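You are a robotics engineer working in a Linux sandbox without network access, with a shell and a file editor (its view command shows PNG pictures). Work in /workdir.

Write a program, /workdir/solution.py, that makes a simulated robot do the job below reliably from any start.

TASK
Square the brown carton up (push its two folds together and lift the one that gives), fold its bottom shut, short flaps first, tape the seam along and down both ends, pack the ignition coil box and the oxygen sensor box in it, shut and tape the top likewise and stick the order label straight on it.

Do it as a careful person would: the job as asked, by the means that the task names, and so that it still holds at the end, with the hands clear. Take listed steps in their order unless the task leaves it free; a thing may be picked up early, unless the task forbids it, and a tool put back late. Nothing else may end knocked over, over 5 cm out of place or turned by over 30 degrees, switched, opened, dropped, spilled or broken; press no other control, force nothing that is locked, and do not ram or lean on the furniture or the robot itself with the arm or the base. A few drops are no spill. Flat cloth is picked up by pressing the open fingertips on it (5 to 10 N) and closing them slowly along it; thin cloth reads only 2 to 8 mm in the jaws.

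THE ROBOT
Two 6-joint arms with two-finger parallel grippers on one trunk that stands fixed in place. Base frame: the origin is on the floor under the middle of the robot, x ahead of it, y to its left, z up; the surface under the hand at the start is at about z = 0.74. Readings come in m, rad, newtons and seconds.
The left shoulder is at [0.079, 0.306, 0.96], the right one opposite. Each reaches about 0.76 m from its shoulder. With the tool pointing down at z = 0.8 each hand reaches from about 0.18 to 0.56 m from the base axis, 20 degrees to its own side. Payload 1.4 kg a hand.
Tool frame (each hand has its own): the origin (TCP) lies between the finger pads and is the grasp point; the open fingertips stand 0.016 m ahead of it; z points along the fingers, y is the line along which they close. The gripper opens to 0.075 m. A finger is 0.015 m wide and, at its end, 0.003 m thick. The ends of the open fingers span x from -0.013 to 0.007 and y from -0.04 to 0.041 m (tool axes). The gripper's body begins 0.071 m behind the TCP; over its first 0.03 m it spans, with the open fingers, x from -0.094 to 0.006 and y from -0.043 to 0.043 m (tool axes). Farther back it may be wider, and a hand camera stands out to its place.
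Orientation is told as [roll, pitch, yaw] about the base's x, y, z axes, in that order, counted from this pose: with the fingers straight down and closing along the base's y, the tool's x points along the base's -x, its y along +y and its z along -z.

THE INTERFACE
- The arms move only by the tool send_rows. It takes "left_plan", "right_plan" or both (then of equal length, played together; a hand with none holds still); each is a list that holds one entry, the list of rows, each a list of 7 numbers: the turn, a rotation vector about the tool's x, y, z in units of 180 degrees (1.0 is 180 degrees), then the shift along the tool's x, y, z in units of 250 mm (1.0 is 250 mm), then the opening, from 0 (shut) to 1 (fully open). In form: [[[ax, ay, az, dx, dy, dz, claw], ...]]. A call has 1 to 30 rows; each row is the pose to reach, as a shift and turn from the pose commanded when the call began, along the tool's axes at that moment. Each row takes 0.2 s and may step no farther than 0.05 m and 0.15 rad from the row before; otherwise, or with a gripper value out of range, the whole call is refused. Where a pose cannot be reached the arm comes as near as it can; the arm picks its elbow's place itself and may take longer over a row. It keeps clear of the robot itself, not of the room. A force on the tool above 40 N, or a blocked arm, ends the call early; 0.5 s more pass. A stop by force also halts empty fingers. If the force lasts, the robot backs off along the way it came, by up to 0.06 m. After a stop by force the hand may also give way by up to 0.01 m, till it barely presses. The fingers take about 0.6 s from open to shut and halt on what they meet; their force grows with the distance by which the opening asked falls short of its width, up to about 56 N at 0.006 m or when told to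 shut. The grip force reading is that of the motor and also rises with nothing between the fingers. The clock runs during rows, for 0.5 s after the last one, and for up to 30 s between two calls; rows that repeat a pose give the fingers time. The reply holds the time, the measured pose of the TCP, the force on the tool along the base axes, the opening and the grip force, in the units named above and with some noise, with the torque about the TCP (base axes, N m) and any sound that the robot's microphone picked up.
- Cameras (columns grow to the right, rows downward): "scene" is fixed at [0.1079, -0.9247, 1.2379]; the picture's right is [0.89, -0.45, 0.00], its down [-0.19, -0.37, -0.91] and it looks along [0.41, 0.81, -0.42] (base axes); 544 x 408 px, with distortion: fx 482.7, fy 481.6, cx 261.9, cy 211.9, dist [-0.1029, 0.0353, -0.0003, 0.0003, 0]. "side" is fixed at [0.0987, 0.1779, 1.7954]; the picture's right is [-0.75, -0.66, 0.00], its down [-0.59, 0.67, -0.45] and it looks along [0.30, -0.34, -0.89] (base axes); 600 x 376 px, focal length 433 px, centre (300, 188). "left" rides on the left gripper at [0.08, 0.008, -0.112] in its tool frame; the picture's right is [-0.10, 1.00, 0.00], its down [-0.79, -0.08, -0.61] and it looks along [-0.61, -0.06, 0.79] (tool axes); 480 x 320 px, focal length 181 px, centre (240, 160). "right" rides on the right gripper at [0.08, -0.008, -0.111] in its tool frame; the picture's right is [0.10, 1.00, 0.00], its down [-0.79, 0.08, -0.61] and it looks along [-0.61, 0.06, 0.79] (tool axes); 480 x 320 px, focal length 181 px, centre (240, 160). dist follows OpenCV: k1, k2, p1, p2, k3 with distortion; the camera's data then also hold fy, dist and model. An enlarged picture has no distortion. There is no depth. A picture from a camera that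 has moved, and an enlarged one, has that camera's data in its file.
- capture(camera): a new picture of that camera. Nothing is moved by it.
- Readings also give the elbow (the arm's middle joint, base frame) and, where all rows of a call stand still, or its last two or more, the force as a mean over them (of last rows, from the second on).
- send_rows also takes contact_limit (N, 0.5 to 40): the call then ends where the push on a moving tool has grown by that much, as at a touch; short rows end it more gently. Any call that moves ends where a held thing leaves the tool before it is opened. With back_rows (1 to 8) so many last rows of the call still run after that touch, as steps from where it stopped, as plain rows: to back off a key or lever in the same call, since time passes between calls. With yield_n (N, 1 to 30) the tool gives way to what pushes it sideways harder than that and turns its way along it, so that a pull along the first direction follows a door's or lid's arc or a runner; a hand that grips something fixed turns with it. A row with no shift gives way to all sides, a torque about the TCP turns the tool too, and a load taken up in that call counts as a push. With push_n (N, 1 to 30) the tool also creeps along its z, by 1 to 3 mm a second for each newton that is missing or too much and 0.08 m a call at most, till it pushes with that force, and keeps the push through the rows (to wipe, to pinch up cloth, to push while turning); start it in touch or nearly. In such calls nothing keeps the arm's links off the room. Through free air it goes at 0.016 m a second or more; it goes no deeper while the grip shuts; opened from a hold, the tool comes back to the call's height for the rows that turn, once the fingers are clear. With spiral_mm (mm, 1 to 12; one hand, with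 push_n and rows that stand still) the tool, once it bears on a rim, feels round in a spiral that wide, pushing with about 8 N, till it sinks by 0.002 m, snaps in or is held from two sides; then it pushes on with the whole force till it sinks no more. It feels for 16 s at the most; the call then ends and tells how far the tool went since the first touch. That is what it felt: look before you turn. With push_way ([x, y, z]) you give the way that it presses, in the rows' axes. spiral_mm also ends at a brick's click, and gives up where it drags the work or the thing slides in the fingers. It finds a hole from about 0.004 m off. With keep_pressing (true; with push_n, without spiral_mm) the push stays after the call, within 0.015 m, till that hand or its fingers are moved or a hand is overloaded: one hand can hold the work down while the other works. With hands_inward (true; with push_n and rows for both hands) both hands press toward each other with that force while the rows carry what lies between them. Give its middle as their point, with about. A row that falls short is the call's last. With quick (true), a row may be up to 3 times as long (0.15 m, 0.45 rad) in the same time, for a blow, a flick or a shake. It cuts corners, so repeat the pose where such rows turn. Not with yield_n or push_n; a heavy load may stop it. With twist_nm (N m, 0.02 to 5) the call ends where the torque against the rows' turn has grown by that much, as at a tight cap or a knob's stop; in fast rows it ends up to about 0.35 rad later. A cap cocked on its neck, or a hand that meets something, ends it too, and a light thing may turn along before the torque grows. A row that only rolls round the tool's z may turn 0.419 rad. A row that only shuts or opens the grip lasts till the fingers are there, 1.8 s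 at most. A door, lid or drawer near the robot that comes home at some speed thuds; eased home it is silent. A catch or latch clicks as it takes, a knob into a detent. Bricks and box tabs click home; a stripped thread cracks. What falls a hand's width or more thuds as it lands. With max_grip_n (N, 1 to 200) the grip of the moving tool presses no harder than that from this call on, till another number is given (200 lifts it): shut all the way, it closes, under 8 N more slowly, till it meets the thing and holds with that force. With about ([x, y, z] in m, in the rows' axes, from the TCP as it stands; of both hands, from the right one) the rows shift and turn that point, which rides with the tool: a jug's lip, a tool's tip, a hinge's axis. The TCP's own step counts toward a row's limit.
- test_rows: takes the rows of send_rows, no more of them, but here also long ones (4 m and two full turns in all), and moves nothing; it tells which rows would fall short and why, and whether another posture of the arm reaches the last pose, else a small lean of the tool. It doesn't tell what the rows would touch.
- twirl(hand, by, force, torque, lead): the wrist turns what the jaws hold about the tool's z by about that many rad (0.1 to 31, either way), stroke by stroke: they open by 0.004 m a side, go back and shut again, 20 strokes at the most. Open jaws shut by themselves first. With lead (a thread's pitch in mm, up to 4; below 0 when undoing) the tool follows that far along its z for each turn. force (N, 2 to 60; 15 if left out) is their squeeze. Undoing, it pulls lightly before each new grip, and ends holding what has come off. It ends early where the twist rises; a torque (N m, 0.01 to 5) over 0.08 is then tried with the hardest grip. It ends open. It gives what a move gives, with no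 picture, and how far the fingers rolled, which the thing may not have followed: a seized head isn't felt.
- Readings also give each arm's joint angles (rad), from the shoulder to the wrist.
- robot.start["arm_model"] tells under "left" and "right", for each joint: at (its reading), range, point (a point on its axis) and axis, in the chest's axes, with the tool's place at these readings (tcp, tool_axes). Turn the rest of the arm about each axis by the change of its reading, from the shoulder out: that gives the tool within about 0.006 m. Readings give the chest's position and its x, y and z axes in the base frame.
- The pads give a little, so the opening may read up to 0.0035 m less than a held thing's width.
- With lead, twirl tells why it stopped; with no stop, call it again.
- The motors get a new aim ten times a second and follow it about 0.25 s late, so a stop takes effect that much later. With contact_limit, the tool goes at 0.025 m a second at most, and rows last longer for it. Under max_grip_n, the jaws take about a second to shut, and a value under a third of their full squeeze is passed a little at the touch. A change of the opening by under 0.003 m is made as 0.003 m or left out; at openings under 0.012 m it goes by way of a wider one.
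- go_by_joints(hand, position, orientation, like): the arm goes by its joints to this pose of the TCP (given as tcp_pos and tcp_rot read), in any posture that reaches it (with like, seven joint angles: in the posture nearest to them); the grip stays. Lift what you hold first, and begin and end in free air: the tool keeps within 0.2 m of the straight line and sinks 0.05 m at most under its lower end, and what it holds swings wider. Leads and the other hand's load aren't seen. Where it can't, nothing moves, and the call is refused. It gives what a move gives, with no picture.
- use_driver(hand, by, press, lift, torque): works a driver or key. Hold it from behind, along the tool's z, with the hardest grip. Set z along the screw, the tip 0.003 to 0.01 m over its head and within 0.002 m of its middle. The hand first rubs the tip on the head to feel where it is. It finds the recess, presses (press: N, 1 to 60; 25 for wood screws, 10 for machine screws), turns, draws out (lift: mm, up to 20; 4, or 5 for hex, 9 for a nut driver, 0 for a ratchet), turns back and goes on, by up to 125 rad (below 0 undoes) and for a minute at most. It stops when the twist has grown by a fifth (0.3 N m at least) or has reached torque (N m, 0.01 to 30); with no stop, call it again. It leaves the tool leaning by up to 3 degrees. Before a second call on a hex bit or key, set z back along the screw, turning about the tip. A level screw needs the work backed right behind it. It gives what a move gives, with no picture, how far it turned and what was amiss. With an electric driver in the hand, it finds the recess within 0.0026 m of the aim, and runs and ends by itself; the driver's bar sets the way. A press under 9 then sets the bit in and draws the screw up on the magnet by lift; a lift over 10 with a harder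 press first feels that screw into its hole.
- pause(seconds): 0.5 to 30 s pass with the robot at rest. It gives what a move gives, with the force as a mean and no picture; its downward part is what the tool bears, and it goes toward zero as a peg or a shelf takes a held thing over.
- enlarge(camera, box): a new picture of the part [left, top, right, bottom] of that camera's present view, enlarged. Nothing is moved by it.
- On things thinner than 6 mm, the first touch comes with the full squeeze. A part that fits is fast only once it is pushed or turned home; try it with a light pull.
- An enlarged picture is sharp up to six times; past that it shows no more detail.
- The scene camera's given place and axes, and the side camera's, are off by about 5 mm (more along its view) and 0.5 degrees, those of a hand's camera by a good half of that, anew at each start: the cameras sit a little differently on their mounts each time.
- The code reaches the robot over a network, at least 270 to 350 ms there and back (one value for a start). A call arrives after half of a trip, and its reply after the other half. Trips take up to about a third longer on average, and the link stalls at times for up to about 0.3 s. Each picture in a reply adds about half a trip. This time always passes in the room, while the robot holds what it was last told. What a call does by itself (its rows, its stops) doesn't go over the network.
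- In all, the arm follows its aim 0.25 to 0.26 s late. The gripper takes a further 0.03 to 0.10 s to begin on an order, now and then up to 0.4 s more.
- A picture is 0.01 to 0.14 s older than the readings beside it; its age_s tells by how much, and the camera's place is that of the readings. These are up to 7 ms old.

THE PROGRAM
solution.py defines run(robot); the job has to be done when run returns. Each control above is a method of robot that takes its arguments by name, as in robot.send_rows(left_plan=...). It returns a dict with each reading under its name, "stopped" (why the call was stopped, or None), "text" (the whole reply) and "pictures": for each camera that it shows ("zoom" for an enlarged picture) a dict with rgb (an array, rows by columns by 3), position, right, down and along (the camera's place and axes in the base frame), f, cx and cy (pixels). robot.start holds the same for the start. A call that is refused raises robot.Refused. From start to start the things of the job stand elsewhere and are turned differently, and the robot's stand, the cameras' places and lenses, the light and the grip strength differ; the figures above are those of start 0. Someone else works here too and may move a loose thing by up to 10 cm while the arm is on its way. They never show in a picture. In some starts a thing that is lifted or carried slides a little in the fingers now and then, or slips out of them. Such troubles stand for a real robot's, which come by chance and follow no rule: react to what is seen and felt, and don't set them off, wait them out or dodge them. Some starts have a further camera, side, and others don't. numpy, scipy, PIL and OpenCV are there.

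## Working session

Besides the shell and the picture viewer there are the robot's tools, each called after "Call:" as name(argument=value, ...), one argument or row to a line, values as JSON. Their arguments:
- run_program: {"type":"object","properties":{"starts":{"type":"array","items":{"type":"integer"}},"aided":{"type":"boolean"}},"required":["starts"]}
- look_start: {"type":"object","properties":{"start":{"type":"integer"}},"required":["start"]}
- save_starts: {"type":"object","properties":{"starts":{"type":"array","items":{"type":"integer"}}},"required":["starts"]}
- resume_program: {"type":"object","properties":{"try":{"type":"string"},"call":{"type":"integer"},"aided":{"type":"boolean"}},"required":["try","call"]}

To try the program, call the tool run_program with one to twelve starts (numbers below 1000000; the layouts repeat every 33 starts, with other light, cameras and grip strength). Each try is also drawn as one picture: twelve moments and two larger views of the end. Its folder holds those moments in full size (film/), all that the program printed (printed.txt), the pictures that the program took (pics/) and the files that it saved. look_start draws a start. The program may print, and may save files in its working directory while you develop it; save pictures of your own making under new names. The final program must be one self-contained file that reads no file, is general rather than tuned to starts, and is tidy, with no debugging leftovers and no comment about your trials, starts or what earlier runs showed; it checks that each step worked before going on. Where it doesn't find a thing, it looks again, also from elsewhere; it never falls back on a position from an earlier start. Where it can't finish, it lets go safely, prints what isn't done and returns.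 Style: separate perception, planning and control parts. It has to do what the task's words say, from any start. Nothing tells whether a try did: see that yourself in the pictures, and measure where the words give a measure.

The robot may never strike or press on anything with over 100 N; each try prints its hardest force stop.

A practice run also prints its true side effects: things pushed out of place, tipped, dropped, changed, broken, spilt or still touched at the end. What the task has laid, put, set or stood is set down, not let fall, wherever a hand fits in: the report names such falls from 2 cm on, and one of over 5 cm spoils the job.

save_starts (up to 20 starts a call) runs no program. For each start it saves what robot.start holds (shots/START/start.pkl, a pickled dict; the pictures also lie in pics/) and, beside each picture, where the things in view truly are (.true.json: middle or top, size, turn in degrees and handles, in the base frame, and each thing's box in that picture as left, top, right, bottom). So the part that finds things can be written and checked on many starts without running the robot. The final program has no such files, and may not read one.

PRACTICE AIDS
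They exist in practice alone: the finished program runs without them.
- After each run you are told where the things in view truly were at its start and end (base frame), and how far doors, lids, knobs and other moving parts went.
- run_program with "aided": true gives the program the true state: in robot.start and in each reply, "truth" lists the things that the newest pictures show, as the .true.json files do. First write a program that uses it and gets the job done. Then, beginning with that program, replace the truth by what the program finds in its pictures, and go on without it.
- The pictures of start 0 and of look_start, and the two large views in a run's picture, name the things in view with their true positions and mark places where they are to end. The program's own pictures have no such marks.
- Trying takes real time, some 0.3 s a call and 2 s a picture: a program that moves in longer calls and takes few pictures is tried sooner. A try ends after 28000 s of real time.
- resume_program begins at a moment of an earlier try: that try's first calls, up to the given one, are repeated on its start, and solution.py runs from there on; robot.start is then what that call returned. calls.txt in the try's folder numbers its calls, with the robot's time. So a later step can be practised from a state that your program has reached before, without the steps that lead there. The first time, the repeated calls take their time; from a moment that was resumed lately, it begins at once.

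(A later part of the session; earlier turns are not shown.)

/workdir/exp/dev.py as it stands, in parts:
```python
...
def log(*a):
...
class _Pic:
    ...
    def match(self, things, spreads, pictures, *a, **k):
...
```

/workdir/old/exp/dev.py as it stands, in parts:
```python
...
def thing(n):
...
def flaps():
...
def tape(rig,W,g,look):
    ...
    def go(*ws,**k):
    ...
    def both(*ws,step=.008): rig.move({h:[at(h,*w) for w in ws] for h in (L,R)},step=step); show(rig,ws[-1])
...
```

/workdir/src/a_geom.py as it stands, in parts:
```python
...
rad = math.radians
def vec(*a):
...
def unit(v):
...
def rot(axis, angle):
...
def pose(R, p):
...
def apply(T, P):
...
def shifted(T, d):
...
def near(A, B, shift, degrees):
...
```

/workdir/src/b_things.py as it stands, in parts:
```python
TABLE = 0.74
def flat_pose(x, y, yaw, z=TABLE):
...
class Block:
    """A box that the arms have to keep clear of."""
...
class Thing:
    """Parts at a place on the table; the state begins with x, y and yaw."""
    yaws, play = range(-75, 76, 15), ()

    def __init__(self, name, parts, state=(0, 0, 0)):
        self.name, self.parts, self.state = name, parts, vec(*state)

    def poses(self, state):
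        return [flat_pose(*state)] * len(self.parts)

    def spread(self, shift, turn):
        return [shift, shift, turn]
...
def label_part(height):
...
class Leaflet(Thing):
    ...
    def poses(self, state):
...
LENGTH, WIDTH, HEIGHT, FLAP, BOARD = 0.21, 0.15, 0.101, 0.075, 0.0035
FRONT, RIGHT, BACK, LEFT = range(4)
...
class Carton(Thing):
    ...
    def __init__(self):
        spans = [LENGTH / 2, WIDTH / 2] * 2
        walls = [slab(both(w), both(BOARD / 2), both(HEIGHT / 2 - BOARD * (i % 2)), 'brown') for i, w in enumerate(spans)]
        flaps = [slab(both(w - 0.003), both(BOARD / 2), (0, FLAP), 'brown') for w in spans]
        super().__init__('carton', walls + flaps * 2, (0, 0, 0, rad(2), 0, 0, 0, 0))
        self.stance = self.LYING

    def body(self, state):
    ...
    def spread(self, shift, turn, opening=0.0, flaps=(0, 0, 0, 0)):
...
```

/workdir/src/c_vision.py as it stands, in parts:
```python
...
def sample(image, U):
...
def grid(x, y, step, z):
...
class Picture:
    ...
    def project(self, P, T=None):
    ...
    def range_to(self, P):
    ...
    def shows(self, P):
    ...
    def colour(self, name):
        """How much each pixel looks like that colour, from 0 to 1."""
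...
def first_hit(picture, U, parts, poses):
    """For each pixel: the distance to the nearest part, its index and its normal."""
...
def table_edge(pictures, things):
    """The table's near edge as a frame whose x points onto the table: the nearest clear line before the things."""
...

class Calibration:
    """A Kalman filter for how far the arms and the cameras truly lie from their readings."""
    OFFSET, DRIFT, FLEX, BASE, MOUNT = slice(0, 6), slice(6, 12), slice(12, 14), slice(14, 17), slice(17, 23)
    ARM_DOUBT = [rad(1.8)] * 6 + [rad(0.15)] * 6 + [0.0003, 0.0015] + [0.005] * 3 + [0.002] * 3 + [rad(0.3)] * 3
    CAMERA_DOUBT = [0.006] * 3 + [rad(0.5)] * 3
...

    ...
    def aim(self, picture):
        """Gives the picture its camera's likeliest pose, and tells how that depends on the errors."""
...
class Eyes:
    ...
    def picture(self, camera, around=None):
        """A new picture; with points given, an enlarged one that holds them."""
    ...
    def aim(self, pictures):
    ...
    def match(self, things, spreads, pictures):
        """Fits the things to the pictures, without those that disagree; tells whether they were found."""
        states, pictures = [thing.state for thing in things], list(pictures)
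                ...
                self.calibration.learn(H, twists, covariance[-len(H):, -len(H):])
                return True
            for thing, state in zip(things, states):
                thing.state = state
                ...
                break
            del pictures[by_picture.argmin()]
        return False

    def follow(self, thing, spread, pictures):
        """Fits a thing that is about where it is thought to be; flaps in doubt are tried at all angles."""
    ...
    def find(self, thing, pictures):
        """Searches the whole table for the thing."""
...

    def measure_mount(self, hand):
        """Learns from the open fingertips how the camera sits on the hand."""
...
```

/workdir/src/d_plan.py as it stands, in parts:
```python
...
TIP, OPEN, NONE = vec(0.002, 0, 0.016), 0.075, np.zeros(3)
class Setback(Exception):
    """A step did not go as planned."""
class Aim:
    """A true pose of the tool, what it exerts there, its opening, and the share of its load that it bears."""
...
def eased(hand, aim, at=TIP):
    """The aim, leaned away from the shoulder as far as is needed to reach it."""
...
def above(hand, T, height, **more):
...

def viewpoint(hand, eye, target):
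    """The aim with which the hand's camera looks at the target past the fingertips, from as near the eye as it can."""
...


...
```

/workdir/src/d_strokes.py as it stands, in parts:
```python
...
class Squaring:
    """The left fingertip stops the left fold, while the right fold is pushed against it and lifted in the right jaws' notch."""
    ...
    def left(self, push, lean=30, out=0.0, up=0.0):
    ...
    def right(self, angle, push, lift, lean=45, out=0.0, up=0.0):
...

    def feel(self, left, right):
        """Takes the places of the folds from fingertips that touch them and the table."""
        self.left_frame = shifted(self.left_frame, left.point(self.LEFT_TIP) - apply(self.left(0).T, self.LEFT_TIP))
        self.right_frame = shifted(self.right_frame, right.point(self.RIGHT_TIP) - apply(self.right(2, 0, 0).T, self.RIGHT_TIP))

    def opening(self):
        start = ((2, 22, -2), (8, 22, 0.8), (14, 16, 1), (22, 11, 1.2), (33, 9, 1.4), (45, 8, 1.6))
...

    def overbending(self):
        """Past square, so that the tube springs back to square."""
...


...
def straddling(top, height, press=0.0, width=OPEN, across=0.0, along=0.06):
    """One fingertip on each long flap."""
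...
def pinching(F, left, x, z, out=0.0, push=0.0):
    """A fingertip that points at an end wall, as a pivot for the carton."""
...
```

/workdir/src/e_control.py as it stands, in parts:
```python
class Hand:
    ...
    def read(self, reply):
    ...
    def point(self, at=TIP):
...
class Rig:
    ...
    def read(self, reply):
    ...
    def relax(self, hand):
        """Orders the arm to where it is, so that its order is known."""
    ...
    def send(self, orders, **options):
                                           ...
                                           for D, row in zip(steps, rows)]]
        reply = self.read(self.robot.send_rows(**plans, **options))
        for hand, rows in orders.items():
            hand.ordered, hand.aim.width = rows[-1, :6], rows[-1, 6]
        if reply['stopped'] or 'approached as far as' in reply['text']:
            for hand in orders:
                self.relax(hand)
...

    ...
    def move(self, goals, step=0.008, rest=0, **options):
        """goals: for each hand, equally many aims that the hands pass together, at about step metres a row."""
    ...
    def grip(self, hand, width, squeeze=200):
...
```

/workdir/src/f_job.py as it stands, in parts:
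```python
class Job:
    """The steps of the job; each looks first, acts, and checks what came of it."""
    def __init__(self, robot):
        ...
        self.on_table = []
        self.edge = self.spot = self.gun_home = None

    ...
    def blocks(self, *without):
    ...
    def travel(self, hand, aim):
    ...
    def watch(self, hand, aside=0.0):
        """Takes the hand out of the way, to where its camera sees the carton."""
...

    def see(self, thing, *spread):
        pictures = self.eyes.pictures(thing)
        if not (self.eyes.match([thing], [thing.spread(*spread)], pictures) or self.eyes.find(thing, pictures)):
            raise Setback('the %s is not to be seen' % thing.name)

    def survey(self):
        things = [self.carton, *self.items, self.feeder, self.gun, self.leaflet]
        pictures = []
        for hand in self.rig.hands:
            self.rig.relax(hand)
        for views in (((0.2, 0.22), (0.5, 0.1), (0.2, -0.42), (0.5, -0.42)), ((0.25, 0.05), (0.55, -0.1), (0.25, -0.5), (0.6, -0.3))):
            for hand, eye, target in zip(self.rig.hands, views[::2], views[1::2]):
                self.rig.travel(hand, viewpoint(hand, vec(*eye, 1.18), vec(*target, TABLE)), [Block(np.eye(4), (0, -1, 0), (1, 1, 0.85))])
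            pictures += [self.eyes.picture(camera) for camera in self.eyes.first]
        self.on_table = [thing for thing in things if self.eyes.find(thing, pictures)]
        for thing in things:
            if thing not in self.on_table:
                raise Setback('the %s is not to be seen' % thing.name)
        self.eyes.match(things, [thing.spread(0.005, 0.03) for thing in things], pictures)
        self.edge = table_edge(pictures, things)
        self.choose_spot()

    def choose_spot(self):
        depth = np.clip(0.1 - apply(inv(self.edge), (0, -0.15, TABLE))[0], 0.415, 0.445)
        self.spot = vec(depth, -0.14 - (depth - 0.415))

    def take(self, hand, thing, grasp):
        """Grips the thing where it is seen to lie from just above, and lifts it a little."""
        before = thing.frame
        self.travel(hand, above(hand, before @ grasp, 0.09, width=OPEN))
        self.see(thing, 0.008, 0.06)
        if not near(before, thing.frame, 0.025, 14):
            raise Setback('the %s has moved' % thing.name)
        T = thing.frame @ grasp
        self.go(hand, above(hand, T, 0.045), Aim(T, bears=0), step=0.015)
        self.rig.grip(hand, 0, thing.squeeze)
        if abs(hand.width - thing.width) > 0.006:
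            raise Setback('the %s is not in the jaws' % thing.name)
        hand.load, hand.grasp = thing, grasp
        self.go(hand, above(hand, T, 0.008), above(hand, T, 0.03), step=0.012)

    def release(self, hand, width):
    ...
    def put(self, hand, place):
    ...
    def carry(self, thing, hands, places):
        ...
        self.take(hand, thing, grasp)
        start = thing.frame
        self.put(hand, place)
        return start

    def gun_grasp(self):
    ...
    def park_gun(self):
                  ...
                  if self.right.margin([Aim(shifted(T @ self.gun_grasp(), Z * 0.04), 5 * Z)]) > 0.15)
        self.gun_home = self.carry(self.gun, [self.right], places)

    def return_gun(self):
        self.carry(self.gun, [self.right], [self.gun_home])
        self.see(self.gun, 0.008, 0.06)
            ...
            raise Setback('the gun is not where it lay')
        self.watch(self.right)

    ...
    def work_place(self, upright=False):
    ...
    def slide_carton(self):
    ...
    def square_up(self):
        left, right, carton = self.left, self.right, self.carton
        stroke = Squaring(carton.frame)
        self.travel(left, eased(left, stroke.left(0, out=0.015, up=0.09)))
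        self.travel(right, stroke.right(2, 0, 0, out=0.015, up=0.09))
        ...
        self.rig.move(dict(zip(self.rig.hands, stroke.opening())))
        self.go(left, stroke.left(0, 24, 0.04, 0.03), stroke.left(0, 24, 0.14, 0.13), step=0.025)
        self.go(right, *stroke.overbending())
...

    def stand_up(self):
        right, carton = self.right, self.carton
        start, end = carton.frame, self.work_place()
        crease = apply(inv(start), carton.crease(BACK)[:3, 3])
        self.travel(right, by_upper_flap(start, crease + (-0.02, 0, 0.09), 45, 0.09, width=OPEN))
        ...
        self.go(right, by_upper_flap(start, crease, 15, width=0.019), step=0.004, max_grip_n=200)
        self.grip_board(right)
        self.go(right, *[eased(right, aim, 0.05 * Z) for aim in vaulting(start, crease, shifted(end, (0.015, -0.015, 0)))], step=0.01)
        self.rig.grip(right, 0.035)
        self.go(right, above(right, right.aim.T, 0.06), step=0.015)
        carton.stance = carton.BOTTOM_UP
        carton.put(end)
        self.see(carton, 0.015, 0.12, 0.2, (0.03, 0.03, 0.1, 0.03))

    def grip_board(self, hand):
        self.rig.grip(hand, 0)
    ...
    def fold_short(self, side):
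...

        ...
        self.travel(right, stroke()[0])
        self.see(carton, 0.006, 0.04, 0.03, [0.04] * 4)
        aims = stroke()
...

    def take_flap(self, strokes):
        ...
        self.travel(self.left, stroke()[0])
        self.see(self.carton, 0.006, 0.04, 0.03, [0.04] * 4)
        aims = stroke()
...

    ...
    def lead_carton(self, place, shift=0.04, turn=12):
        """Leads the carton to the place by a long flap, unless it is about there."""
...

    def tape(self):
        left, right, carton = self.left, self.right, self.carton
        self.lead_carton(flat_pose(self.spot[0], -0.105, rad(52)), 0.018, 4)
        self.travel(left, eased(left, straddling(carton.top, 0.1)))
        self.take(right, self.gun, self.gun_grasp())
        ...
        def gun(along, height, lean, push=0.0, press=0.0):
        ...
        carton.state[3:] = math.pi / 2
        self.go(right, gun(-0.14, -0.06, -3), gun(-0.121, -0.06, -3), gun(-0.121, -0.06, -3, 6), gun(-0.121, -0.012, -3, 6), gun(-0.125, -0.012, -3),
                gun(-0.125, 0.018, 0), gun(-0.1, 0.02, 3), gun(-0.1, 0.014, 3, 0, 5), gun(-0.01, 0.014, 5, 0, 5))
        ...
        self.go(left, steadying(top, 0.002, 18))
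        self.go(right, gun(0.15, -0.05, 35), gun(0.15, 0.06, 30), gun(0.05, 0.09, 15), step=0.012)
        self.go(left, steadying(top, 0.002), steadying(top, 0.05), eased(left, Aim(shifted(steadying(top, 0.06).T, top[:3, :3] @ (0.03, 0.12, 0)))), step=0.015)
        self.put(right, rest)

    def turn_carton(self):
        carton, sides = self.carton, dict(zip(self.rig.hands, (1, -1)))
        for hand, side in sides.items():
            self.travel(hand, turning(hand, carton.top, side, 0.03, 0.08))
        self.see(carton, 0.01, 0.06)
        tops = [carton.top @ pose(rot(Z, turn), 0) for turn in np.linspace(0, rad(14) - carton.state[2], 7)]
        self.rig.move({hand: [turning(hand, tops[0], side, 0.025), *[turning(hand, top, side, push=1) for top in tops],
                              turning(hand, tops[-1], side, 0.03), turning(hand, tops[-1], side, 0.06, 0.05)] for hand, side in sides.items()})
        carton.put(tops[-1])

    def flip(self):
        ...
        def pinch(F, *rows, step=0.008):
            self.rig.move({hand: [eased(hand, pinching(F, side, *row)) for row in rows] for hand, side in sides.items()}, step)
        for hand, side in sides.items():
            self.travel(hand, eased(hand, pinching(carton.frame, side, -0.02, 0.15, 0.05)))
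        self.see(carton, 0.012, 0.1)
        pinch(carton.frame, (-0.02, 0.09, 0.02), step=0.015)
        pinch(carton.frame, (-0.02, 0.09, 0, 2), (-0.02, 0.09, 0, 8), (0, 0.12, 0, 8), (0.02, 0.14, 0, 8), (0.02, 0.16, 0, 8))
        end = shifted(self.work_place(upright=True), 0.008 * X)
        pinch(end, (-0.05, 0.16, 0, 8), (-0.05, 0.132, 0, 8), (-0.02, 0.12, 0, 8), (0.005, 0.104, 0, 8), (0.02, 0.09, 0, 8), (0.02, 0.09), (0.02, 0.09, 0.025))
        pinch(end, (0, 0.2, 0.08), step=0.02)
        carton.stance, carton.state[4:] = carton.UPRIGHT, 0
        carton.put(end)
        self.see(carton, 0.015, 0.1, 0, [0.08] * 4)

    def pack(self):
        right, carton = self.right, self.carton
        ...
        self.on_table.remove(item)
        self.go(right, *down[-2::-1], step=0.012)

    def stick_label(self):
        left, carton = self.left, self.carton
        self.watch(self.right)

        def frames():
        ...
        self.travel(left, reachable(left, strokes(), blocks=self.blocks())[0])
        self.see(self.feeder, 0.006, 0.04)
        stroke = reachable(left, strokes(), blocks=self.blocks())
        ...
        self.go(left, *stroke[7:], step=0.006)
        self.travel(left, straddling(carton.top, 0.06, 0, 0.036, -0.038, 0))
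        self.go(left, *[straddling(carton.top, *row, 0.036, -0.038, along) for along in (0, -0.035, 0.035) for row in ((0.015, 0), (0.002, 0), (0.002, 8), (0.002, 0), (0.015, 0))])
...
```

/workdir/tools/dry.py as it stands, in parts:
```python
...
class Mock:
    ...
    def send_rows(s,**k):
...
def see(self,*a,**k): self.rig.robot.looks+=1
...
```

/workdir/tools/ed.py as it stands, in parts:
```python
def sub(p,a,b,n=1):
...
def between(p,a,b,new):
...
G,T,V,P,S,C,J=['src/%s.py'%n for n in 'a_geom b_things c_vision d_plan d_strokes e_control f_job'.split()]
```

```bash
cd /workdir && cat exp/dev.py; cat tools/build.sh; cat tools/dry.py; cat tools/dryall.sh; cat tools/ed.py
```

```text
import os, time, pickle, json, traceback, io, sys
np.set_printoptions(precision=3, suppress=True, linewidth=200)
TRUTH = {}; DEV = dict(t=0, calls=0, look=0, seen=set())
def log(*a):
    with open('log.txt', 'a') as f: print(*a, file=f)
def mm(v): return '[%s]' % ' '.join('%.0f' % (1000 * x) for x in v)
def dg(v): return '[%s]' % ' '.join('%.1f' % math.degrees(x) for x in v)
def note_truth(r):
    t = r.get('truth')
    if t is None: return
    DEV['seen'] = set()
    for x in (t['things'] if isinstance(t, dict) else t): TRUTH[x['name']] = dict(x, when=DEV['t']); DEV['seen'].add(x['name'])
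class Proxy:
    def __init__(s, robot):
        s.robot, s.start, s.Refused = robot, robot.start, robot.Refused; note_truth(robot.start)
    def __getattr__(s, name):
        def call(**k):
            DEV['calls'] += 1
            try: r = getattr(s.robot, name)(**k)
            except s.Refused as e: log('   REFUSED', name, str(e)[:300]); raise
            DEV['t'] = r.get('time_s', DEV['t']); note_truth(r)
            if 'left_ft_force' in r: DEV['reply'] = {k: v for k, v in r.items() if k != 'pictures'}
            extra = [l for l in r['text'].split('\n') if l and not l.startswith(('left_', 'right_', 'chest', 'time_s', 'left joints', 'right joints', 'truth'))]
            if extra and name not in ('capture', 'enlarge'): log('   TEXT', name, str(extra)[:330])
            return r
        return call
class _P(pickle.Pickler):
    def persistent_id(s, o):
        if isinstance(o, Proxy): return 'robot'
        if isinstance(o, type) and globals().get(o.__name__) is o and o.__module__ == Proxy.__module__: return o.__name__
    def reducer_override(s, o):
        if isinstance(o, Picture):
            d = {k: v for k, v in vars(o).items() if k not in ('rgb', 'light', 'warm', 'green', 'maps', 'free')}
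            return _Pic, (d, cv2.imencode('.jpg', o.rgb, [cv2.IMWRITE_JPEG_QUALITY, 96, cv2.IMWRITE_JPEG_SAMPLING_FACTOR, cv2.IMWRITE_JPEG_SAMPLING_FACTOR_444])[1], cv2.imencode('.png', (np.clip(o.free, 0, 9) * 1000).astype(np.uint16))[1])
        return NotImplemented
class _Pic:
    def __new__(cls, d, rgb, free):
        p = Picture(dict(rgb=cv2.imdecode(rgb, 1), right=X, down=Y, along=Z, position=Z, f=1, cx=0, cy=0), ''); vars(p).update(d)
        p.free = cv2.imdecode(free, -1).astype(np.float32) / 1000
        return p
def dump(o, f):
    with open(f, 'wb') as h: _P(h).dump(o)
def undump(f, robot=None):
    class U(pickle.Unpickler):
        def persistent_load(s, i): return robot if i == 'robot' else globals()[i]
    return U(open(f, 'rb')).load()
def overlay(p, things, scale=1.5):
    im = p.rgb[:, :, ::-1].copy(); im = cv2.resize(im, None, fx=scale, fy=scale, interpolation=cv2.INTER_CUBIC)
    e = Edges(p, [x for t in things for x in t.parts], [T for t in things for T in t.poses(t.state)])
    for u, o in zip(e.U, e.outline): cv2.circle(im, tuple(np.round(((u + .5) * scale - .5) * 16).astype(int)), 18, (0, 0, 255) if o else (255, 255, 0), -1, cv2.LINE_AA, 4)
    return im
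def fresh(n): return TRUTH.get(n) if n in TRUTH and DEV['t'] - TRUTH[n]['when'] < 3 else None
def flaps_truth(end=''):
    s = ''
    for n in ['left wall'] + ['%s %s flap' % (a, e) for e in ('bottom', 'top') for a in ('front', 'right', 'back', 'left')]:
        t = fresh('brown carton ' + n)
        if t and abs(t['now']) > 1.5 and (end in n or 'wall' in n): s += ' %s=%.0f' % (''.join(w[0] for w in n.split()[:2]), t['now'])
    return s
def versus(t):
    s = '%s %s %s' % (t.name.split()[-2 if 'box' in t.name else -1], mm(t.state[:2]), dg(t.state[2:]))
    if isinstance(t, Lifted):
        s = 'lifted %s %s' % (mm(t.state[:3]), dg(t.state[3:])); x = fresh('red tape gun' if 'gun' in t.name else t.name)
        if x: s += ' E%s tilt %s' % (mm(apply(t.poses(t.state)[0], (0, 0, x['size'][2] / 2)) - x['centre']), x['tilt'])
    elif isinstance(t, Carton):
        P = t.poses(t.state); E = [min((T[:3, 3] - x['centre'] for T in P[:4]), key=np.linalg.norm) for x in map(fresh, ('brown carton', 'brown carton back wall', 'brown carton left wall', 'brown carton right wall')) if x]
        x = fresh('brown carton')
        if E: s += ' E%s' % mm(np.mean(E, 0))
        if x: s += ' %.0f t%s' % (wrap(math.degrees(t.state[2]) - x['yaw'] - 90, 180), x['tilt'])
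        s += flaps_truth('top' if t.stance == 2 else '')
    else:
        x = fresh({'tape gun': 'red tape gun'}.get(t.name, t.name))
        if x and t.name != 'leaflet': s += ' E%s %.0f t%s' % (mm(t.state[:2] - x['centre'][:2]), wrap(math.degrees(t.state[2]) - x['yaw'], 90), x['tilt'])
    return s
def hooks():
    _match, _fit, _play, _travel = Eyes.match, fit, Rig.play, Rig.travel
    def fit2(things, spreads, pictures, doubt):
        r = _fit(things, spreads, pictures, doubt); DEV['fits'].append((r, list(pictures), r[0] @ np.linalg.solve(doubt, r[0])))
        if len(DEV['fits']) == 1:
            ims = [overlay(p, things) for p in pictures]; ims = [cv2.resize(im, (640, 427), interpolation=cv2.INTER_AREA) for im in ims]
            ims += [0 * ims[0]] * (-len(ims) % 3)
            cv2.imwrite('m%03d.jpg' % DEV['look'], np.vstack([np.hstack(ims[i:i + 3]) for i in range(0, len(ims), 3)]))
        return r
    globals()['fit'] = fit2
    def match(self, things, spreads, pictures, *a, **k):
        DEV['look'] += 1; DEV['fits'] = []; dump((things, spreads, pictures, self.calibration, dict(TRUTH)), 'm%03d.pkl' % DEV['look'])
        ok = _match(self, things, spreads, pictures, *a, **k)
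        q = ' > '.join(' '.join('%s%d/%d' % (p.camera[:2], f, n) for p, f, n in zip(ps, *r[2].sum(1))) + ' x%.0f' % chi for r, ps, chi in DEV['fits'][:1] + DEV['fits'][1:][-1:])
        log('  m%d %s %s | %s' % (DEV['look'], 'ok' if ok else 'NO', ' ; '.join(versus(t) for t in things), q))
        return ok
    Eyes.match = match
    def play(self, plans, **o):
        try: return _play(self, plans, **o)
        finally:
            f = [x for x in traceback.extract_stack() if x.name not in ('go', 'travel', 'play', 'move', 'grip')][-1]
            s = '    . %.0f c%d %s:%d' % (DEV['t'], DEV['calls'], f.name, f.lineno)
            for h in plans: s += ' |%s %s e%s F[%s] w%.1f' % (h.side[0], mm(h.point()), mm(h.point() - apply(h.aim.T, TIP)), ' '.join('%.0f' % v for v in DEV['reply'][h.side + '_ft_force']), h.width * 1000)
            x = fresh('brown carton')
            log(s + (' C%s %.0f t%s' % (mm(x['centre']), x['yaw'], x['tilt']) if x else '') + flaps_truth('top' if DEV['job'].carton.stance == 2 else ''))
    Rig.play = play
def zoom(job, cam, P, size, tag='z'):
    p = job.eyes.picture(cam, np.array(P) + np.array(list(itertools.product((-1, 1), repeat=3))) * size / 3); DEV['look'] += 1
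    cv2.imwrite('v%03d_%s.png' % (DEV['look'], tag), p.rgb[:, :, ::-1]); dump(p, 'v%03d_%s.pkl' % (DEV['look'], tag)); return p
def run(robot):
    robot = Proxy(robot); hooks(); t0 = time.time(); first = 0
    if RESUME:
        first = RESUME[1]; job, dev = undump('/workdir/runs/%s/s%02d.pkl' % RESUME, robot); DEV.update(dev)
        job.rig.read(robot.start); [job.rig.relax(h) for h in job.rig.hands]
    else: job = Job(robot)
    DEV['job'] = job
    for i, (name, f, *a) in list(enumerate(job.steps() + [('end', None)]))[first:]:
        dump((job, {k: DEV[k] for k in ('calls', 'look', 't')}), 's%02d.pkl' % i)
        log('STEP %d %s t=%.0f call=%d real=%.0f' % (i, name, DEV['t'], DEV['calls'], time.time() - t0))
        try:
            if i >= STOP or not f: extra(job); break
            job.attempt(name, f, *a) if RETRY else f(*a)
        except Exception as e:
            log('FAILED', repr(e), [(x.name, x.lineno) for x in traceback.extract_tb(e.__traceback__)][1:]); break
RESUME, STOP, RETRY = None, 99, False
def extra(job): pass
#!/bin/bash
# build.sh 'python config lines' [exp file]
cd /workdir; (cat src/*.py exp/dev.py; [ -n "$2" ] && cat exp/$2.py; echo "$1") > solution.py; python3 -m py_compile solution.py
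"""kinematic dry run of the job on the saved layouts: dry.py [-v] [-from k] STARTS"""
exec(open('/workdir/tools/lib.py').read())
import traceback
LAY=pickle.load(open('/workdir/tools/layouts.pkl','rb'))
LAY[0]['things']['tape gun']=vec(.587,-.612,0); LAY[15]['things']['tape gun']=vec(.533,-.565,-.1)
class Mock:
    class Refused(Exception): pass
    def __init__(s,n):
        s.start=start(n); s.t=0; s.calls=0
        s.T={h:pose(from_rpy(s.start[h+'_tcp_rot']),s.start[h+'_tcp_pos']) for h in K}
    def rep(s):
        s.calls+=1; r=dict(stopped=None,text='')
        for h in s.job.rig.hands:
            T=h.kin.fk(h.wanted); r[h.side+'_tcp_pos']=T[:3,3]; r[h.side+'_tcp_rot']=to_rpy(T[:3,:3]); r[h.side+'_gripper_width']=max(s.w.get(h.side,.075),s.held)
        return r
    w={}; held=.003
    def send_rows(s,**k):
        for h in K:
            if h+'_plan' in k:
                rows=k[h+'_plan'][0]; T0=s.T[h]; assert len(rows)<=30
                for r in rows:
                    T=T0@pose(from_rotvec(np.array(r[:3])*np.pi),np.array(r[3:6])*.25); d,a=gap(T,s.T[h]); assert d<=0.05 and a<=0.15,(d,a); s.T[h]=T; s.w[h]=r[6]*.075
        s.t+=.2*len(rows)+.9; return s.rep()
    def go_by_joints(s,**k): return s.rep()
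    def pause(s,seconds): s.t+=seconds; return s.rep()
STAT={}
def note(k,v): STAT[k]=min(STAT.get(k,9),v)
_play=Rig.play
def play(self,plans,**o):
    job=self.robot.job; n=len(next(iter(plans.values()))); B={}; mine={}
    for h in self.hands:
        Q=np.array([h.kin.ik(a.T)[0] for a in plans.get(h,[h.aim]*n)]); B[h]=arm_balls(h.kin,Q,h.balls())
        if h in plans:
            c=h.side[0]; M=[h.posture(a) for a in plans[h]]; mine['m'+c]=min(m[2].min() for m in M)
            bl=job.blocks(job.carton,*([TAKING] if TAKING else []))
            if bl: mine['obst'+c]=min((b.distance(B[h][0])-B[h][1]).min() for b in bl)
            global TABLE; TABLE=0; mine['body'+c]=clearance(h.kin,np.array([m[1] for m in M]),hand_balls(h.width),[]).min(); TABLE=.74
            mine['cam'+c]=(B[h][0][:,[*range(8),31,32,35],2]-B[h][1][[*range(8),31,32,35]]).min()-TABLE
            if sys._getframe(1).f_code.co_name=='travel' and job.on_table and n>8: mine['cart'+c]=(job.carton.block().distance(B[h][0])-B[h][1])[2:-4].min()
    (P,a),(S,b)=B.values(); mine['arms']=(np.linalg.norm(P[:,:,None]-S[:,None],axis=3)-a[:,None]-b).min()
    for k,v in mine.items(): note(k,v)
    if VERB and bad(mine):
        f=[x for x in traceback.extract_stack() if 'f_job' in x.filename and x.name not in('go','travel')][-1]; print('       line',f.lineno,f.line[:70],bad(mine))
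    return _play(self,plans,**o)
Rig.play=play
def bad(d): return ' '.join('%s=%.3f'%(k,v) for k,v in d.items() if v<(.03 if k[0]=='m' else .008))
TAKING=None
for nm in ('take','put'):
    def wrapf(f,nm=nm):
        def g(self,hand,*a):
            global TAKING; TAKING=a[0] if nm=='take' else hand.load; self.rig.robot.held=TAKING.width
            try: return f(self,hand,*a)
            finally: TAKING=None; self.rig.robot.held=.003
        return g
    setattr(Job,nm,wrapf(getattr(Job,nm)))
def see(self,*a,**k): self.rig.robot.looks+=1
Job.see=see
if os.path.exists('/workdir/tools/dry_extra.py'): exec(open('/workdir/tools/dry_extra.py').read())
def make(n):
    m=Mock(n); m.looks=0; job=m.job=Job(m)
    job.on_table=[job.carton,*job.items,job.feeder,job.gun,job.leaflet]
    for t,k in zip(job.on_table,('carton','coil','sensor','label feeder','tape gun','leaflet')): t.state=LAY[n]['things'][k].copy()
    job.edge=LAY[n]['edge']; job.choose_spot()
    for h in job.rig.hands: job.watch(h)
    return m,job
args=sys.argv[1:]; VERB='-v' in args; args=[a for a in args if a!='-v']; upto=99
if args and args[0]=='-to': upto=int(args[1]); args=args[2:]
if __name__=='__main__':
  for n in map(int,args):
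    t0=time.time(); m,job=make(n); out=[]
    for i,(name,f,*a) in list(enumerate(job.steps()))[1:upto+1]:
        STAT.clear(); t1=time.time()
        try: f(*a)
        except Setback as e:
            x=[x for x in traceback.extract_tb(e.__traceback__) if 'f_job' in x.filename and x.name not in('go','travel')][-1]
            out.append('%d %s FAIL %s line %d'%(i,f.__name__,e,x.lineno)); break
        if bad(STAT) or time.time()-t1>8: out.append('%d %s %s (%.0fs)'%(i,f.__name__,bad(STAT),time.time()-t1))
    print(n,round(job.spot[0],3),getattr(m,'hops',''),'%d calls %d looks %.0f s cpu %.0f |'%(m.calls,m.looks,m.t,time.time()-t0),' | '.join(out),flush=True)
#!/bin/bash
cd /workdir; export OMP_NUM_THREADS=1 OPENBLAS_NUM_THREADS=1
python3 tools/dry.py "$@" $(seq 0 16) > /tmp/d1.txt 2>&1 & python3 tools/dry.py "$@" $(seq 17 32) > /tmp/d2.txt 2>&1; wait; cat /tmp/d1.txt /tmp/d2.txt
def sub(p,a,b,n=1):
    p='/workdir/'+p; s=open(p).read(); assert s.count(a)>=1,(p,a); open(p,'w').write(s.replace(a,b) if n==0 else s.replace(a,b,n))
def between(p,a,b,new):
    p='/workdir/'+p; s=open(p).read(); i=s.index(a); j=s.index(b,i) if b else len(s); open(p,'w').write(s[:i]+new+s[j:])
G,T,V,P,S,C,J=['src/%s.py'%n for n in 'a_geom b_things c_vision d_plan d_strokes e_control f_job'.split()]
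```

```bash
cd /workdir && cp -r src old/src_061 && python3 - <<'E'
exec(open('tools/ed.py').read())
# ---- vision
sub(V,'''"""Fits the things to the pictures, without those that disagree; tells whether they were found."""''','''"""Fits the things to the pictures, without those that disagree; gives the share of the outline found, or 0."""''')
sub(V,'''                return True
            for thing, state''','''                return found.sum() / sought.sum()
            for thing, state''')
sub(V,'''            del pictures[by_picture.argmin()]
        return False''','''            del pictures[by_picture.argmin()]
        return 0''')
sub(V,'''class Calibration:''','''def tape_contrast(top, pictures):
    """How much warmer in hue than the board beside it the track is: down one end, along the seam and down the other end."""
    def contrast(picture, along, height, normal):
        P = apply(top, [(x * side, along, height) for x in (0.008, 0.013, 0.038, 0.045) for side in (1, -1)])
        if picture.shows(P).all() and unit(picture.T[:3, 3] - P[0]) @ top[:3, :3] @ normal > 0.25:
            return sample(picture.warm, picture.project(P)) @ np.repeat((0.25, -0.25), 4)
        return np.nan
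    end, depths = LENGTH / 2 + BOARD, (-0.041, -0.024, -0.008)
    track = [(-end, z, -Y) for z in depths] + [(y, BOARD / 2, Z) for y in np.linspace(*both(0.097), 12)] + [(end, z, Y) for z in depths[::-1]]
    return np.fmax.reduce([[contrast(picture, *spot) for spot in track] for picture in pictures])


def area_inside(item, carton, pictures):
    """The share of the item's top that shows in the open carton."""
    P = apply(carton.frame, grid(both(WIDTH / 2), both(LENGTH / 2), 0.005, item.size[2] + 2 * BOARD).reshape(-1, 3))
    shown = [sample(p.colour(item.parts[0].colour), p.project(P))
             * (first_hit(p, p.project(P), carton.parts, carton.poses(carton.state))[0] > p.range_to(P)) for p in pictures]
    return (np.max(shown, 0) > 0.4).sum() * 0.005 ** 2 / (item.size[0] * item.size[1])


class Calibration:''')
sub(V,'''    def measure_mount(self, hand):''','''    def locate(self, thing, spread, pictures):
        return self.follow(thing, spread, pictures) or self.find(thing, pictures)

    def settle_stance(self, carton, pictures):
        """Decides whether the carton has come into its new stance or is still in the former one."""
        results = []
        for carton.stance, carton.state in ((carton.stance, carton.state), carton.former):
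            results.append((self.find(carton, pictures), carton.stance, carton.state))
        found, carton.stance, carton.state = max(results)
        carton.former = None if found else carton.former
        return found

    def measure_mount(self, hand):''')
# ---- things
sub(T,"    yaws, play = range(-75, 76, 15), ()\n","    yaws, play, home = range(-75, 76, 15), (), None\n")
sub(T,'''        self.stance = self.LYING
''','''        self.stance, self.former = self.LYING, None

    def expect(self, stance, place):
        self.former = self.stance, self.state
        self.put(place)
        self.stance, self.state[4:] = stance, 0
''')
# ---- control
sub(C,'''        reply = self.read(self.robot.send_rows(**plans, **options))
''','''        try:
            reply = self.read(self.robot.send_rows(**plans, **options))
        except self.robot.Refused as refusal:
            reply = {'stopped': str(refusal)}
''')
# ---- strokes
between(S,'''    def opening(self):''','''    def overbending''','''    def opening(self, angle):
        start = [row for row in ((2, 22, -2), (8, 22, 0.8), (14, 16, 1), (22, 11, 1.2), (33, 9, 1.4), (45, 8, 1.6)) if row[0] >= angle]
        arc = [row for row in ((60, 4, 45), (75, 2.5, 45), (90, 1, 45), (103, 0.5, 40)) if row[0] >= angle]
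        return ([self.left(push * math.cos(rad(a)), 30 - a / 6) for a, push, _ in start] + [self.left(push, 24) for _, push, _ in arc],
                [self.right(*row) for row in start] + [self.right(a, 7, 1.7, lean) for a, _, lean in arc])

''')
# ---- job
sub(J,"self.edge = self.spot = self.gun_home = None","self.edge, self.spot = None, vec(0.42, -0.14)")
between(J,'''    def see(self, thing, *spread):''','''    def choose_spot''','''    def see(self, thing, *spread):
        pictures = self.eyes.pictures(thing)
        if not self.eyes.locate(thing, thing.spread(*spread), pictures):
            raise Setback('the %s is not to be seen' % thing.name)
        return pictures

    def confirm(self, thing, *spread):
        """A last look at a thing for which a hand stands ready."""
        before = thing.frame
        self.see(thing, *spread)
        if not near(before, thing.frame, 0.03, 14):
            raise Setback('the %s has moved' % thing.name)

    def look_round(self, things):
        """Looks over the table from ever more sides until these things are found."""
        def found(thing):
            if thing is self.carton and thing.former:
                return self.eyes.settle_stance(thing, pictures)
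            return thing in self.on_table and self.eyes.follow(thing, thing.spread(0.01, 0.08, *thing.play), pictures) or self.eyes.find(thing, pictures)
        pictures = []
        for count, views in enumerate(VIEWS):
            for hand, eye, target in zip(self.rig.hands, views[::2], views[1::2]):
                self.rig.travel(hand, viewpoint(hand, vec(*eye, 1.18), vec(*target, TABLE)), self.blocks() + [Block(np.eye(4), (0, -1, 0), (1, 1, 0.85))])
            pictures = pictures[-4:] + [self.eyes.picture(camera) for camera in self.eyes.first]
            things = [thing for thing in things if not (count and found(thing))]
            if not things:
                return pictures
        raise Setback('the %s is not to be seen' % things[0].name)

    def let_go(self, hand):
        """Draws the hand back from what it touches, and sets its load down where it lay."""
        if hand.load and abs(hand.width - hand.load.width) < 0.006:
            self.go(hand, above(hand, hand.pose, max(0.05, min(0.15, 0.98 - hand.point()[2]))))
            self.put(hand, hand.load.frame)
        elif hand.point()[2] < 1.02:
            hand.load = None
            self.go(hand, Aim(hand.pose))
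            self.rig.grip(hand, min(OPEN, hand.width + 0.02))
            self.go(hand, above(hand, shifted(hand.aim.T, -0.06 * hand.aim.T[:3, 2]), 0.015))
        hand.load = None

    def attempt(self, name, step, *arguments):
        """Tries a step; after a setback the hands let go, and everything is looked for anew."""
        for _ in range(5):
            try:
                step(*arguments)
                return True
            except Setback as setback:
                print('Trying to %s: %s' % (name, setback))
            for action, subject in ((self.let_go, self.left), (self.let_go, self.right), (self.look_round, self.on_table)):
                with contextlib.suppress(Setback):
                    action(subject)
        return False

    def survey(self):
        things = [self.carton, *self.items, self.feeder, self.gun, self.leaflet]
        for hand in self.rig.hands:
            self.rig.relax(hand)
        pictures = self.look_round(things)
        self.eyes.match(things, [thing.spread(0.005, 0.03) for thing in things], pictures)
        self.on_table, self.edge = things, table_edge(pictures, things)
        self.choose_spot()

''')
sub(P,'''def viewpoint(hand''','''VIEWS = (((0.2, 0.22), (0.5, 0.1), (0.2, -0.42), (0.5, -0.42)), ((0.25, 0.05), (0.55, -0.1), (0.25, -0.5), (0.6, -0.3)),
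         ((0.38, 0.3), (0.6, 0.1), (0.3, -0.25), (0.55, -0.2)), ((0.3, 0.1), (0.45, 0.25), (0.36, -0.55), (0.55, -0.55)))


def viewpoint(hand''')
between(J,'''        before = thing.frame
        self.travel(hand, above(hand, before''','''        T = thing.frame @ grasp''','''        self.travel(hand, above(hand, thing.frame @ grasp, 0.09, width=OPEN))
        self.confirm(thing, 0.008, 0.06)
''')
sub(J,'''        hand.load, hand.grasp = thing, grasp
''','''        hand.load, hand.grasp = thing, grasp
        thing.home = thing.frame if thing.home is None else thing.home
''')
sub(J,'''        start = thing.frame
        self.put(hand, place)
        return start
''','''        self.put(hand, place)
        self.confirm(thing, 0.008, 0.06)
''')
sub(J,"self.gun_home = self.carry(self.gun, [self.right], places)","self.carry(self.gun, [self.right], places)")
between(J,'''        self.carry(self.gun, [self.right], [self.gun_home])''','''        self.watch(self.right)''','''        if not near(self.gun.frame, self.gun.home, 0.03, 14):
            self.carry(self.gun, [self.right], [self.gun.home])
''')
between(J,'''        stroke = Squaring(carton.frame)
        self.travel(left''','''        self.go(left, stroke.left(0, 24, 0.04''','''        if carton.opening > 65:
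            return
        angle, down = (2, 3) if carton.opening < 8 else (carton.opening, 0)
        if down:
            self.slide_carton()
        stroke = Squaring(carton.frame)
        self.travel(left, eased(left, stroke.left(0, out=0.015, up=0.09)))
        self.travel(right, eased(right, stroke.right(angle, 0, 0, out=0.015, up=0.09)))
        self.confirm(carton, 0.006, 0.03)
        stroke = Squaring(carton.frame)
        self.rig.move({left: [stroke.left(0, out=0.015, up=0.012), stroke.left(0, out=0.015), stroke.left(2), stroke.left(7)],
                       right: [stroke.right(angle, 0, 0, out=0.015, up=0.012), stroke.right(angle, 0, -down, out=0.015),
                               stroke.right(angle, 2, -down), stroke.right(angle, 7, -down)]}, max_grip_n=15)
        stroke.feel(left, right, angle)
        self.rig.move(dict(zip(self.rig.hands, stroke.opening(angle))))
''')
sub(S,"def feel(self, left, right):","def feel(self, left, right, angle):")
sub(S,"apply(self.right(2, 0, 0).T, self.RIGHT_TIP)","apply(self.right(angle, 0, 0).T, self.RIGHT_TIP)")
sub(J,'''        start, end = carton.frame, self.work_place()
''','''        if carton.stance != carton.LYING:
            return
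        self.square_up()
        start, end = carton.frame, self.work_place()
''')
sub(J,'''        self.grip_board(right)
        self.go(right, *[eased''','''        self.grip_board(right)
        carton.expect(carton.BOTTOM_UP, end)
        self.go(right, *[eased''')
sub(J,'''        carton.stance = carton.BOTTOM_UP
        carton.put(end)
        self.see(carton, 0.015, 0.12, 0.2, (0.03, 0.03, 0.1, 0.03))
''','''        self.see(carton, 0.015, 0.12, 0.2, (0.03, 0.03, 0.1, 0.03))
        carton.former = None
''')
sub(J,"self.see(carton, 0.006, 0.04","self.confirm(carton, 0.006, 0.04",0)
sub(J,"self.see(self.carton, 0.006, 0.04","self.confirm(self.carton, 0.006, 0.04",0)
sub(J,"self.see(self.feeder, 0.006, 0.04","self.confirm(self.feeder, 0.006, 0.04",0)
sub(J,'''        self.lead_carton(flat_pose(self.spot[0], -0.105, rad(52)), 0.018, 4)
''','''        if carton.flaps[BACK] < 65:
            self.lead_carton(flat_pose(self.spot[0], -0.105, rad(52)), 0.018, 4)
''')
s=open('/workdir/'+J).read(); i=s.index('    def tape(self)'); j=s.index('    def turn_carton'); s=s[:i]+s[i:j].replace(', -0.06, ',', -0.05, ')+s[j:]; open('/workdir/'+J,'w').write(s)
sub(J,'''        self.put(right, rest)
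''','''        self.put(right, rest)
        self.check_tape()

    def check_tape(self):
        top = self.carton.top
        self.watch(self.left)
        self.travel(self.right, viewpoint(self.right, apply(top, (-0.12, -0.3, 0.17)), apply(top, (0, -0.1, -0.08))))
        contrast = tape_contrast(self.carton, self.see(self.carton, 0.01, 0.06))
        if (contrast < 0.1).any():
            raise Setback('a stretch of the seam is bare')
''')
sub(V,"def tape_contrast(top, pictures):","def tape_contrast(carton, pictures):")
sub(V,"    end, depths = LENGTH / 2 + BOARD, (-0.041","    top, end, depths = carton.top, LENGTH / 2 + BOARD, (-0.041")
sub(J,'''            self.rig.move({hand: [eased(hand, pinching(F, side, *row)) for row in rows] for hand, side in sides.items()}, step)
''','''            self.rig.move({hand: [eased(hand, pinching(F, side, *row)) for row in rows] for hand, side in sides.items()}, step)
        if carton.stance == carton.UPRIGHT:
            return
''')
between(J,'''        pinch(carton.frame, (-0.02, 0.09, 0.02), step''','''        pinch(end, (-0.05, 0.16''','''        start, end = carton.frame, shifted(self.work_place(upright=True), 0.008 * X)
        pinch(start, (-0.02, 0.09, 0.02), step=0.015)
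        carton.expect(carton.UPRIGHT, end)
        pinch(start, (-0.02, 0.09, 0, 2), (-0.02, 0.09, 0, 8), (0, 0.12, 0, 8), (0.02, 0.14, 0, 8), (0.02, 0.16, 0, 8))
''')
sub(J,'''        carton.stance, carton.state[4:] = carton.UPRIGHT, 0
        carton.put(end)
        self.see(carton, 0.015, 0.1, 0, [0.08] * 4)
''','''        self.see(carton, 0.015, 0.1, 0, [0.08] * 4)
        carton.former = None
''')
sub(J,'''        self.go(right, *down[-2::-1], step=0.012)
''','''        self.go(right, *down[-2::-1], step=0.012)
        if area_inside(item, carton, self.see(carton, 0.008, 0.06, 0, [0.04] * 4)) < 0.3:
            self.on_table.append(item)
            raise Setback('the %s is not in the carton' % item.name)
''')
between(J,'''        self.travel(left, straddling(carton.top, 0.06, 0, 0.036, -0.038, 0))''',None,'''        label = Thing('order label', [label_part(frames()[1][2, 3] - TABLE)])
        label.put(frames()[1])
        self.travel(left, straddling(carton.top, 0.08, 0, OPEN, -0.038, 0.06))
        self.see(label, 0.012, 0.08)
        face = shifted(label.frame, Z * (carton.top[2, 3] - TABLE)) @ pose(rot(Z, math.pi / 2), 0)
        self.go(left, *[straddling(face, *row, 0.032, 0, along) for along in (0, -0.02, -0.04, 0.02, 0.04)
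                        for row in ((0.015, 0), (0.002, 0), (0.002, 9), (0.002, 0), (0.015, 0))])
        self.watch(left)
        self.see(label, 0.008, 0.05)
''')
E
cat >> exp/dev.py <<'E'
_tc, _ai = tape_contrast, area_inside
def tape_contrast(carton, pictures):
    c = _tc(carton, pictures); log('  TAPE', ' '.join('%.0f' % (100 * v) for v in c))
    return c if STRICT else c * 0 + 1
def area_inside(item, carton, pictures):
    a = _ai(item, carton, pictures); log('  INSIDE %s %.2f' % (item.name, a))
    return a if STRICT else 1
STRICT = False
_print = print
def print(*a, **k):
    if 'file' not in k: log('PRINT', *a, [(x.name, x.lineno) for x in traceback.extract_tb(sys.exc_info()[2])][1:5])
    _print(*a, **k)
E
cat > tools/dry_extra.py <<'E'
Job.see=lambda self,*a,**k:(see(self),[])[1]
tape_contrast=lambda *a:np.ones(3)
area_inside=lambda *a:1
E
cat tools/lib.py | head -30; python3 tools/dry.py -v 13 0
```

```text
import sys,time,os; sys.path.insert(0,'/workdir/tools')
from util import *
for _f in sorted(glob.glob('/workdir/src/*.py'))+['/workdir/exp/dev.py']: exec(compile(open(_f).read(),_f,'exec'))
log=print
_s=start(5); K={h:Kinematics(_s['arm_model'][h],np.array(_s['chest position'])) for h in('left','right')}Traceback (most recent call last):
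  File "/workdir/tools/dry.py", line 73, in <module>
    try: f(*a)
         ~^^^^
  File "/workdir/src/f_job.py", line 177, in make_room
    self.carry(item, self.rig.hands, self.places_near(item, zones))
    ~~~~~~~~~~^^^^^^^^^^^^^^^^^^^^^^^^^^^^^^^^^^^^^^^^^^^^^^^^^^^^^
  File "/workdir/src/f_job.py", line 140, in carry
    self.take(hand, thing, grasp)
    ~~~~~~~~~^^^^^^^^^^^^^^^^^^^^
  File "/workdir/tools/dry.py", line 52, in g
    try: return f(self,hand,*a)
                ~^^^^^^^^^^^^^^
  File "/workdir/src/f_job.py", line 117, in take
    self.go(hand, above(hand, T, 0.045), Aim(T, bears=0), step=0.015)
    ~~~~~~~^^^^^^^^^^^^^^^^^^^^^^^^^^^^^^^^^^^^^^^^^^^^^^^^^^^^^^^^^^
  File "/workdir/src/f_job.py", line 31, in go
    self.rig.move({hand: aims}, step, **options)
    ~~~~~~~~~~~~~^^^^^^^^^^^^^^^^^^^^^^^^^^^^^^^
  File "/workdir/src/e_control.py", line 128, in move
    self.play({hand: plan[1:] + plan[-1:] * rest for hand, plan in plans.items()}, **options)
    ~~~~~~~~~^^^^^^^^^^^^^^^^^^^^^^^^^^^^^^^^^^^^^^^^^^^^^^^^^^^^^^^^^^^^^^^^^^^^^^^^^^^^^^^^
  File "/workdir/tools/dry.py", line 43, in play
    f=[x for x in traceback.extract_stack() if 'f_job' in x.filename and x.name not in('go','travel')][-1]; print('       line',f.lineno,f.line[:70],bad(mine))
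                                                                                                            ~~~~~^^^^^^^^^^^^^^^^^^^^^^^^^^^^^^^^^^^^^^^^^^^^^^
  File "/workdir/exp/dev.py", line 132, in print
    if 'file' not in k: log('PRINT', *a, [(x.name, x.lineno) for x in traceback.extract_tb(sys.exc_info()[2])][1:5])
                        ~~~^^^^^^^^^^^^^^^^^^^^^^^^^^^^^^^^^^^^^^^^^^^^^^^^^^^^^^^^^^^^^^^^^^^^^^^^^^^^^^^^^^^^^^^^^
  File "/workdir/exp/dev.py", line 132, in print
    if 'file' not in k: log('PRINT', *a, [(x.name, x.lineno) for x in traceback.extract_tb(sys.exc_info()[2])][1:5])
                        ~~~^^^^^^^^^^^^^^^^^^^^^^^^^^^^^^^^^^^^^^^^^^^^^^^^^^^^^^^^^^^^^^^^^^^^^^^^^^^^^^^^^^^^^^^^^
  File "/workdir/exp/dev.py", line 132, in print
    if 'file' not in k: log('PRINT', *a, [(x.name, x.lineno) for x in traceback.extract_tb(sys.exc_info()[2])][1:5])
                        ~~~^^^^^^^^^^^^^^^^^^^^^^^^^^^^^^^^^^^^^^^^^^^^^^^^^^^^^^^^^^^^^^^^^^^^^^^^^^^^^^^^^^^^^^^^^
  [Previous line repeated 988 more times]
    _walk_tb_with_full_positions(tb), limit=limit)
    ~~~~~~~~~~~~~~~~~~~~~~~~~~~~^^^^
RecursionError: maximum recursion depth exceeded
```

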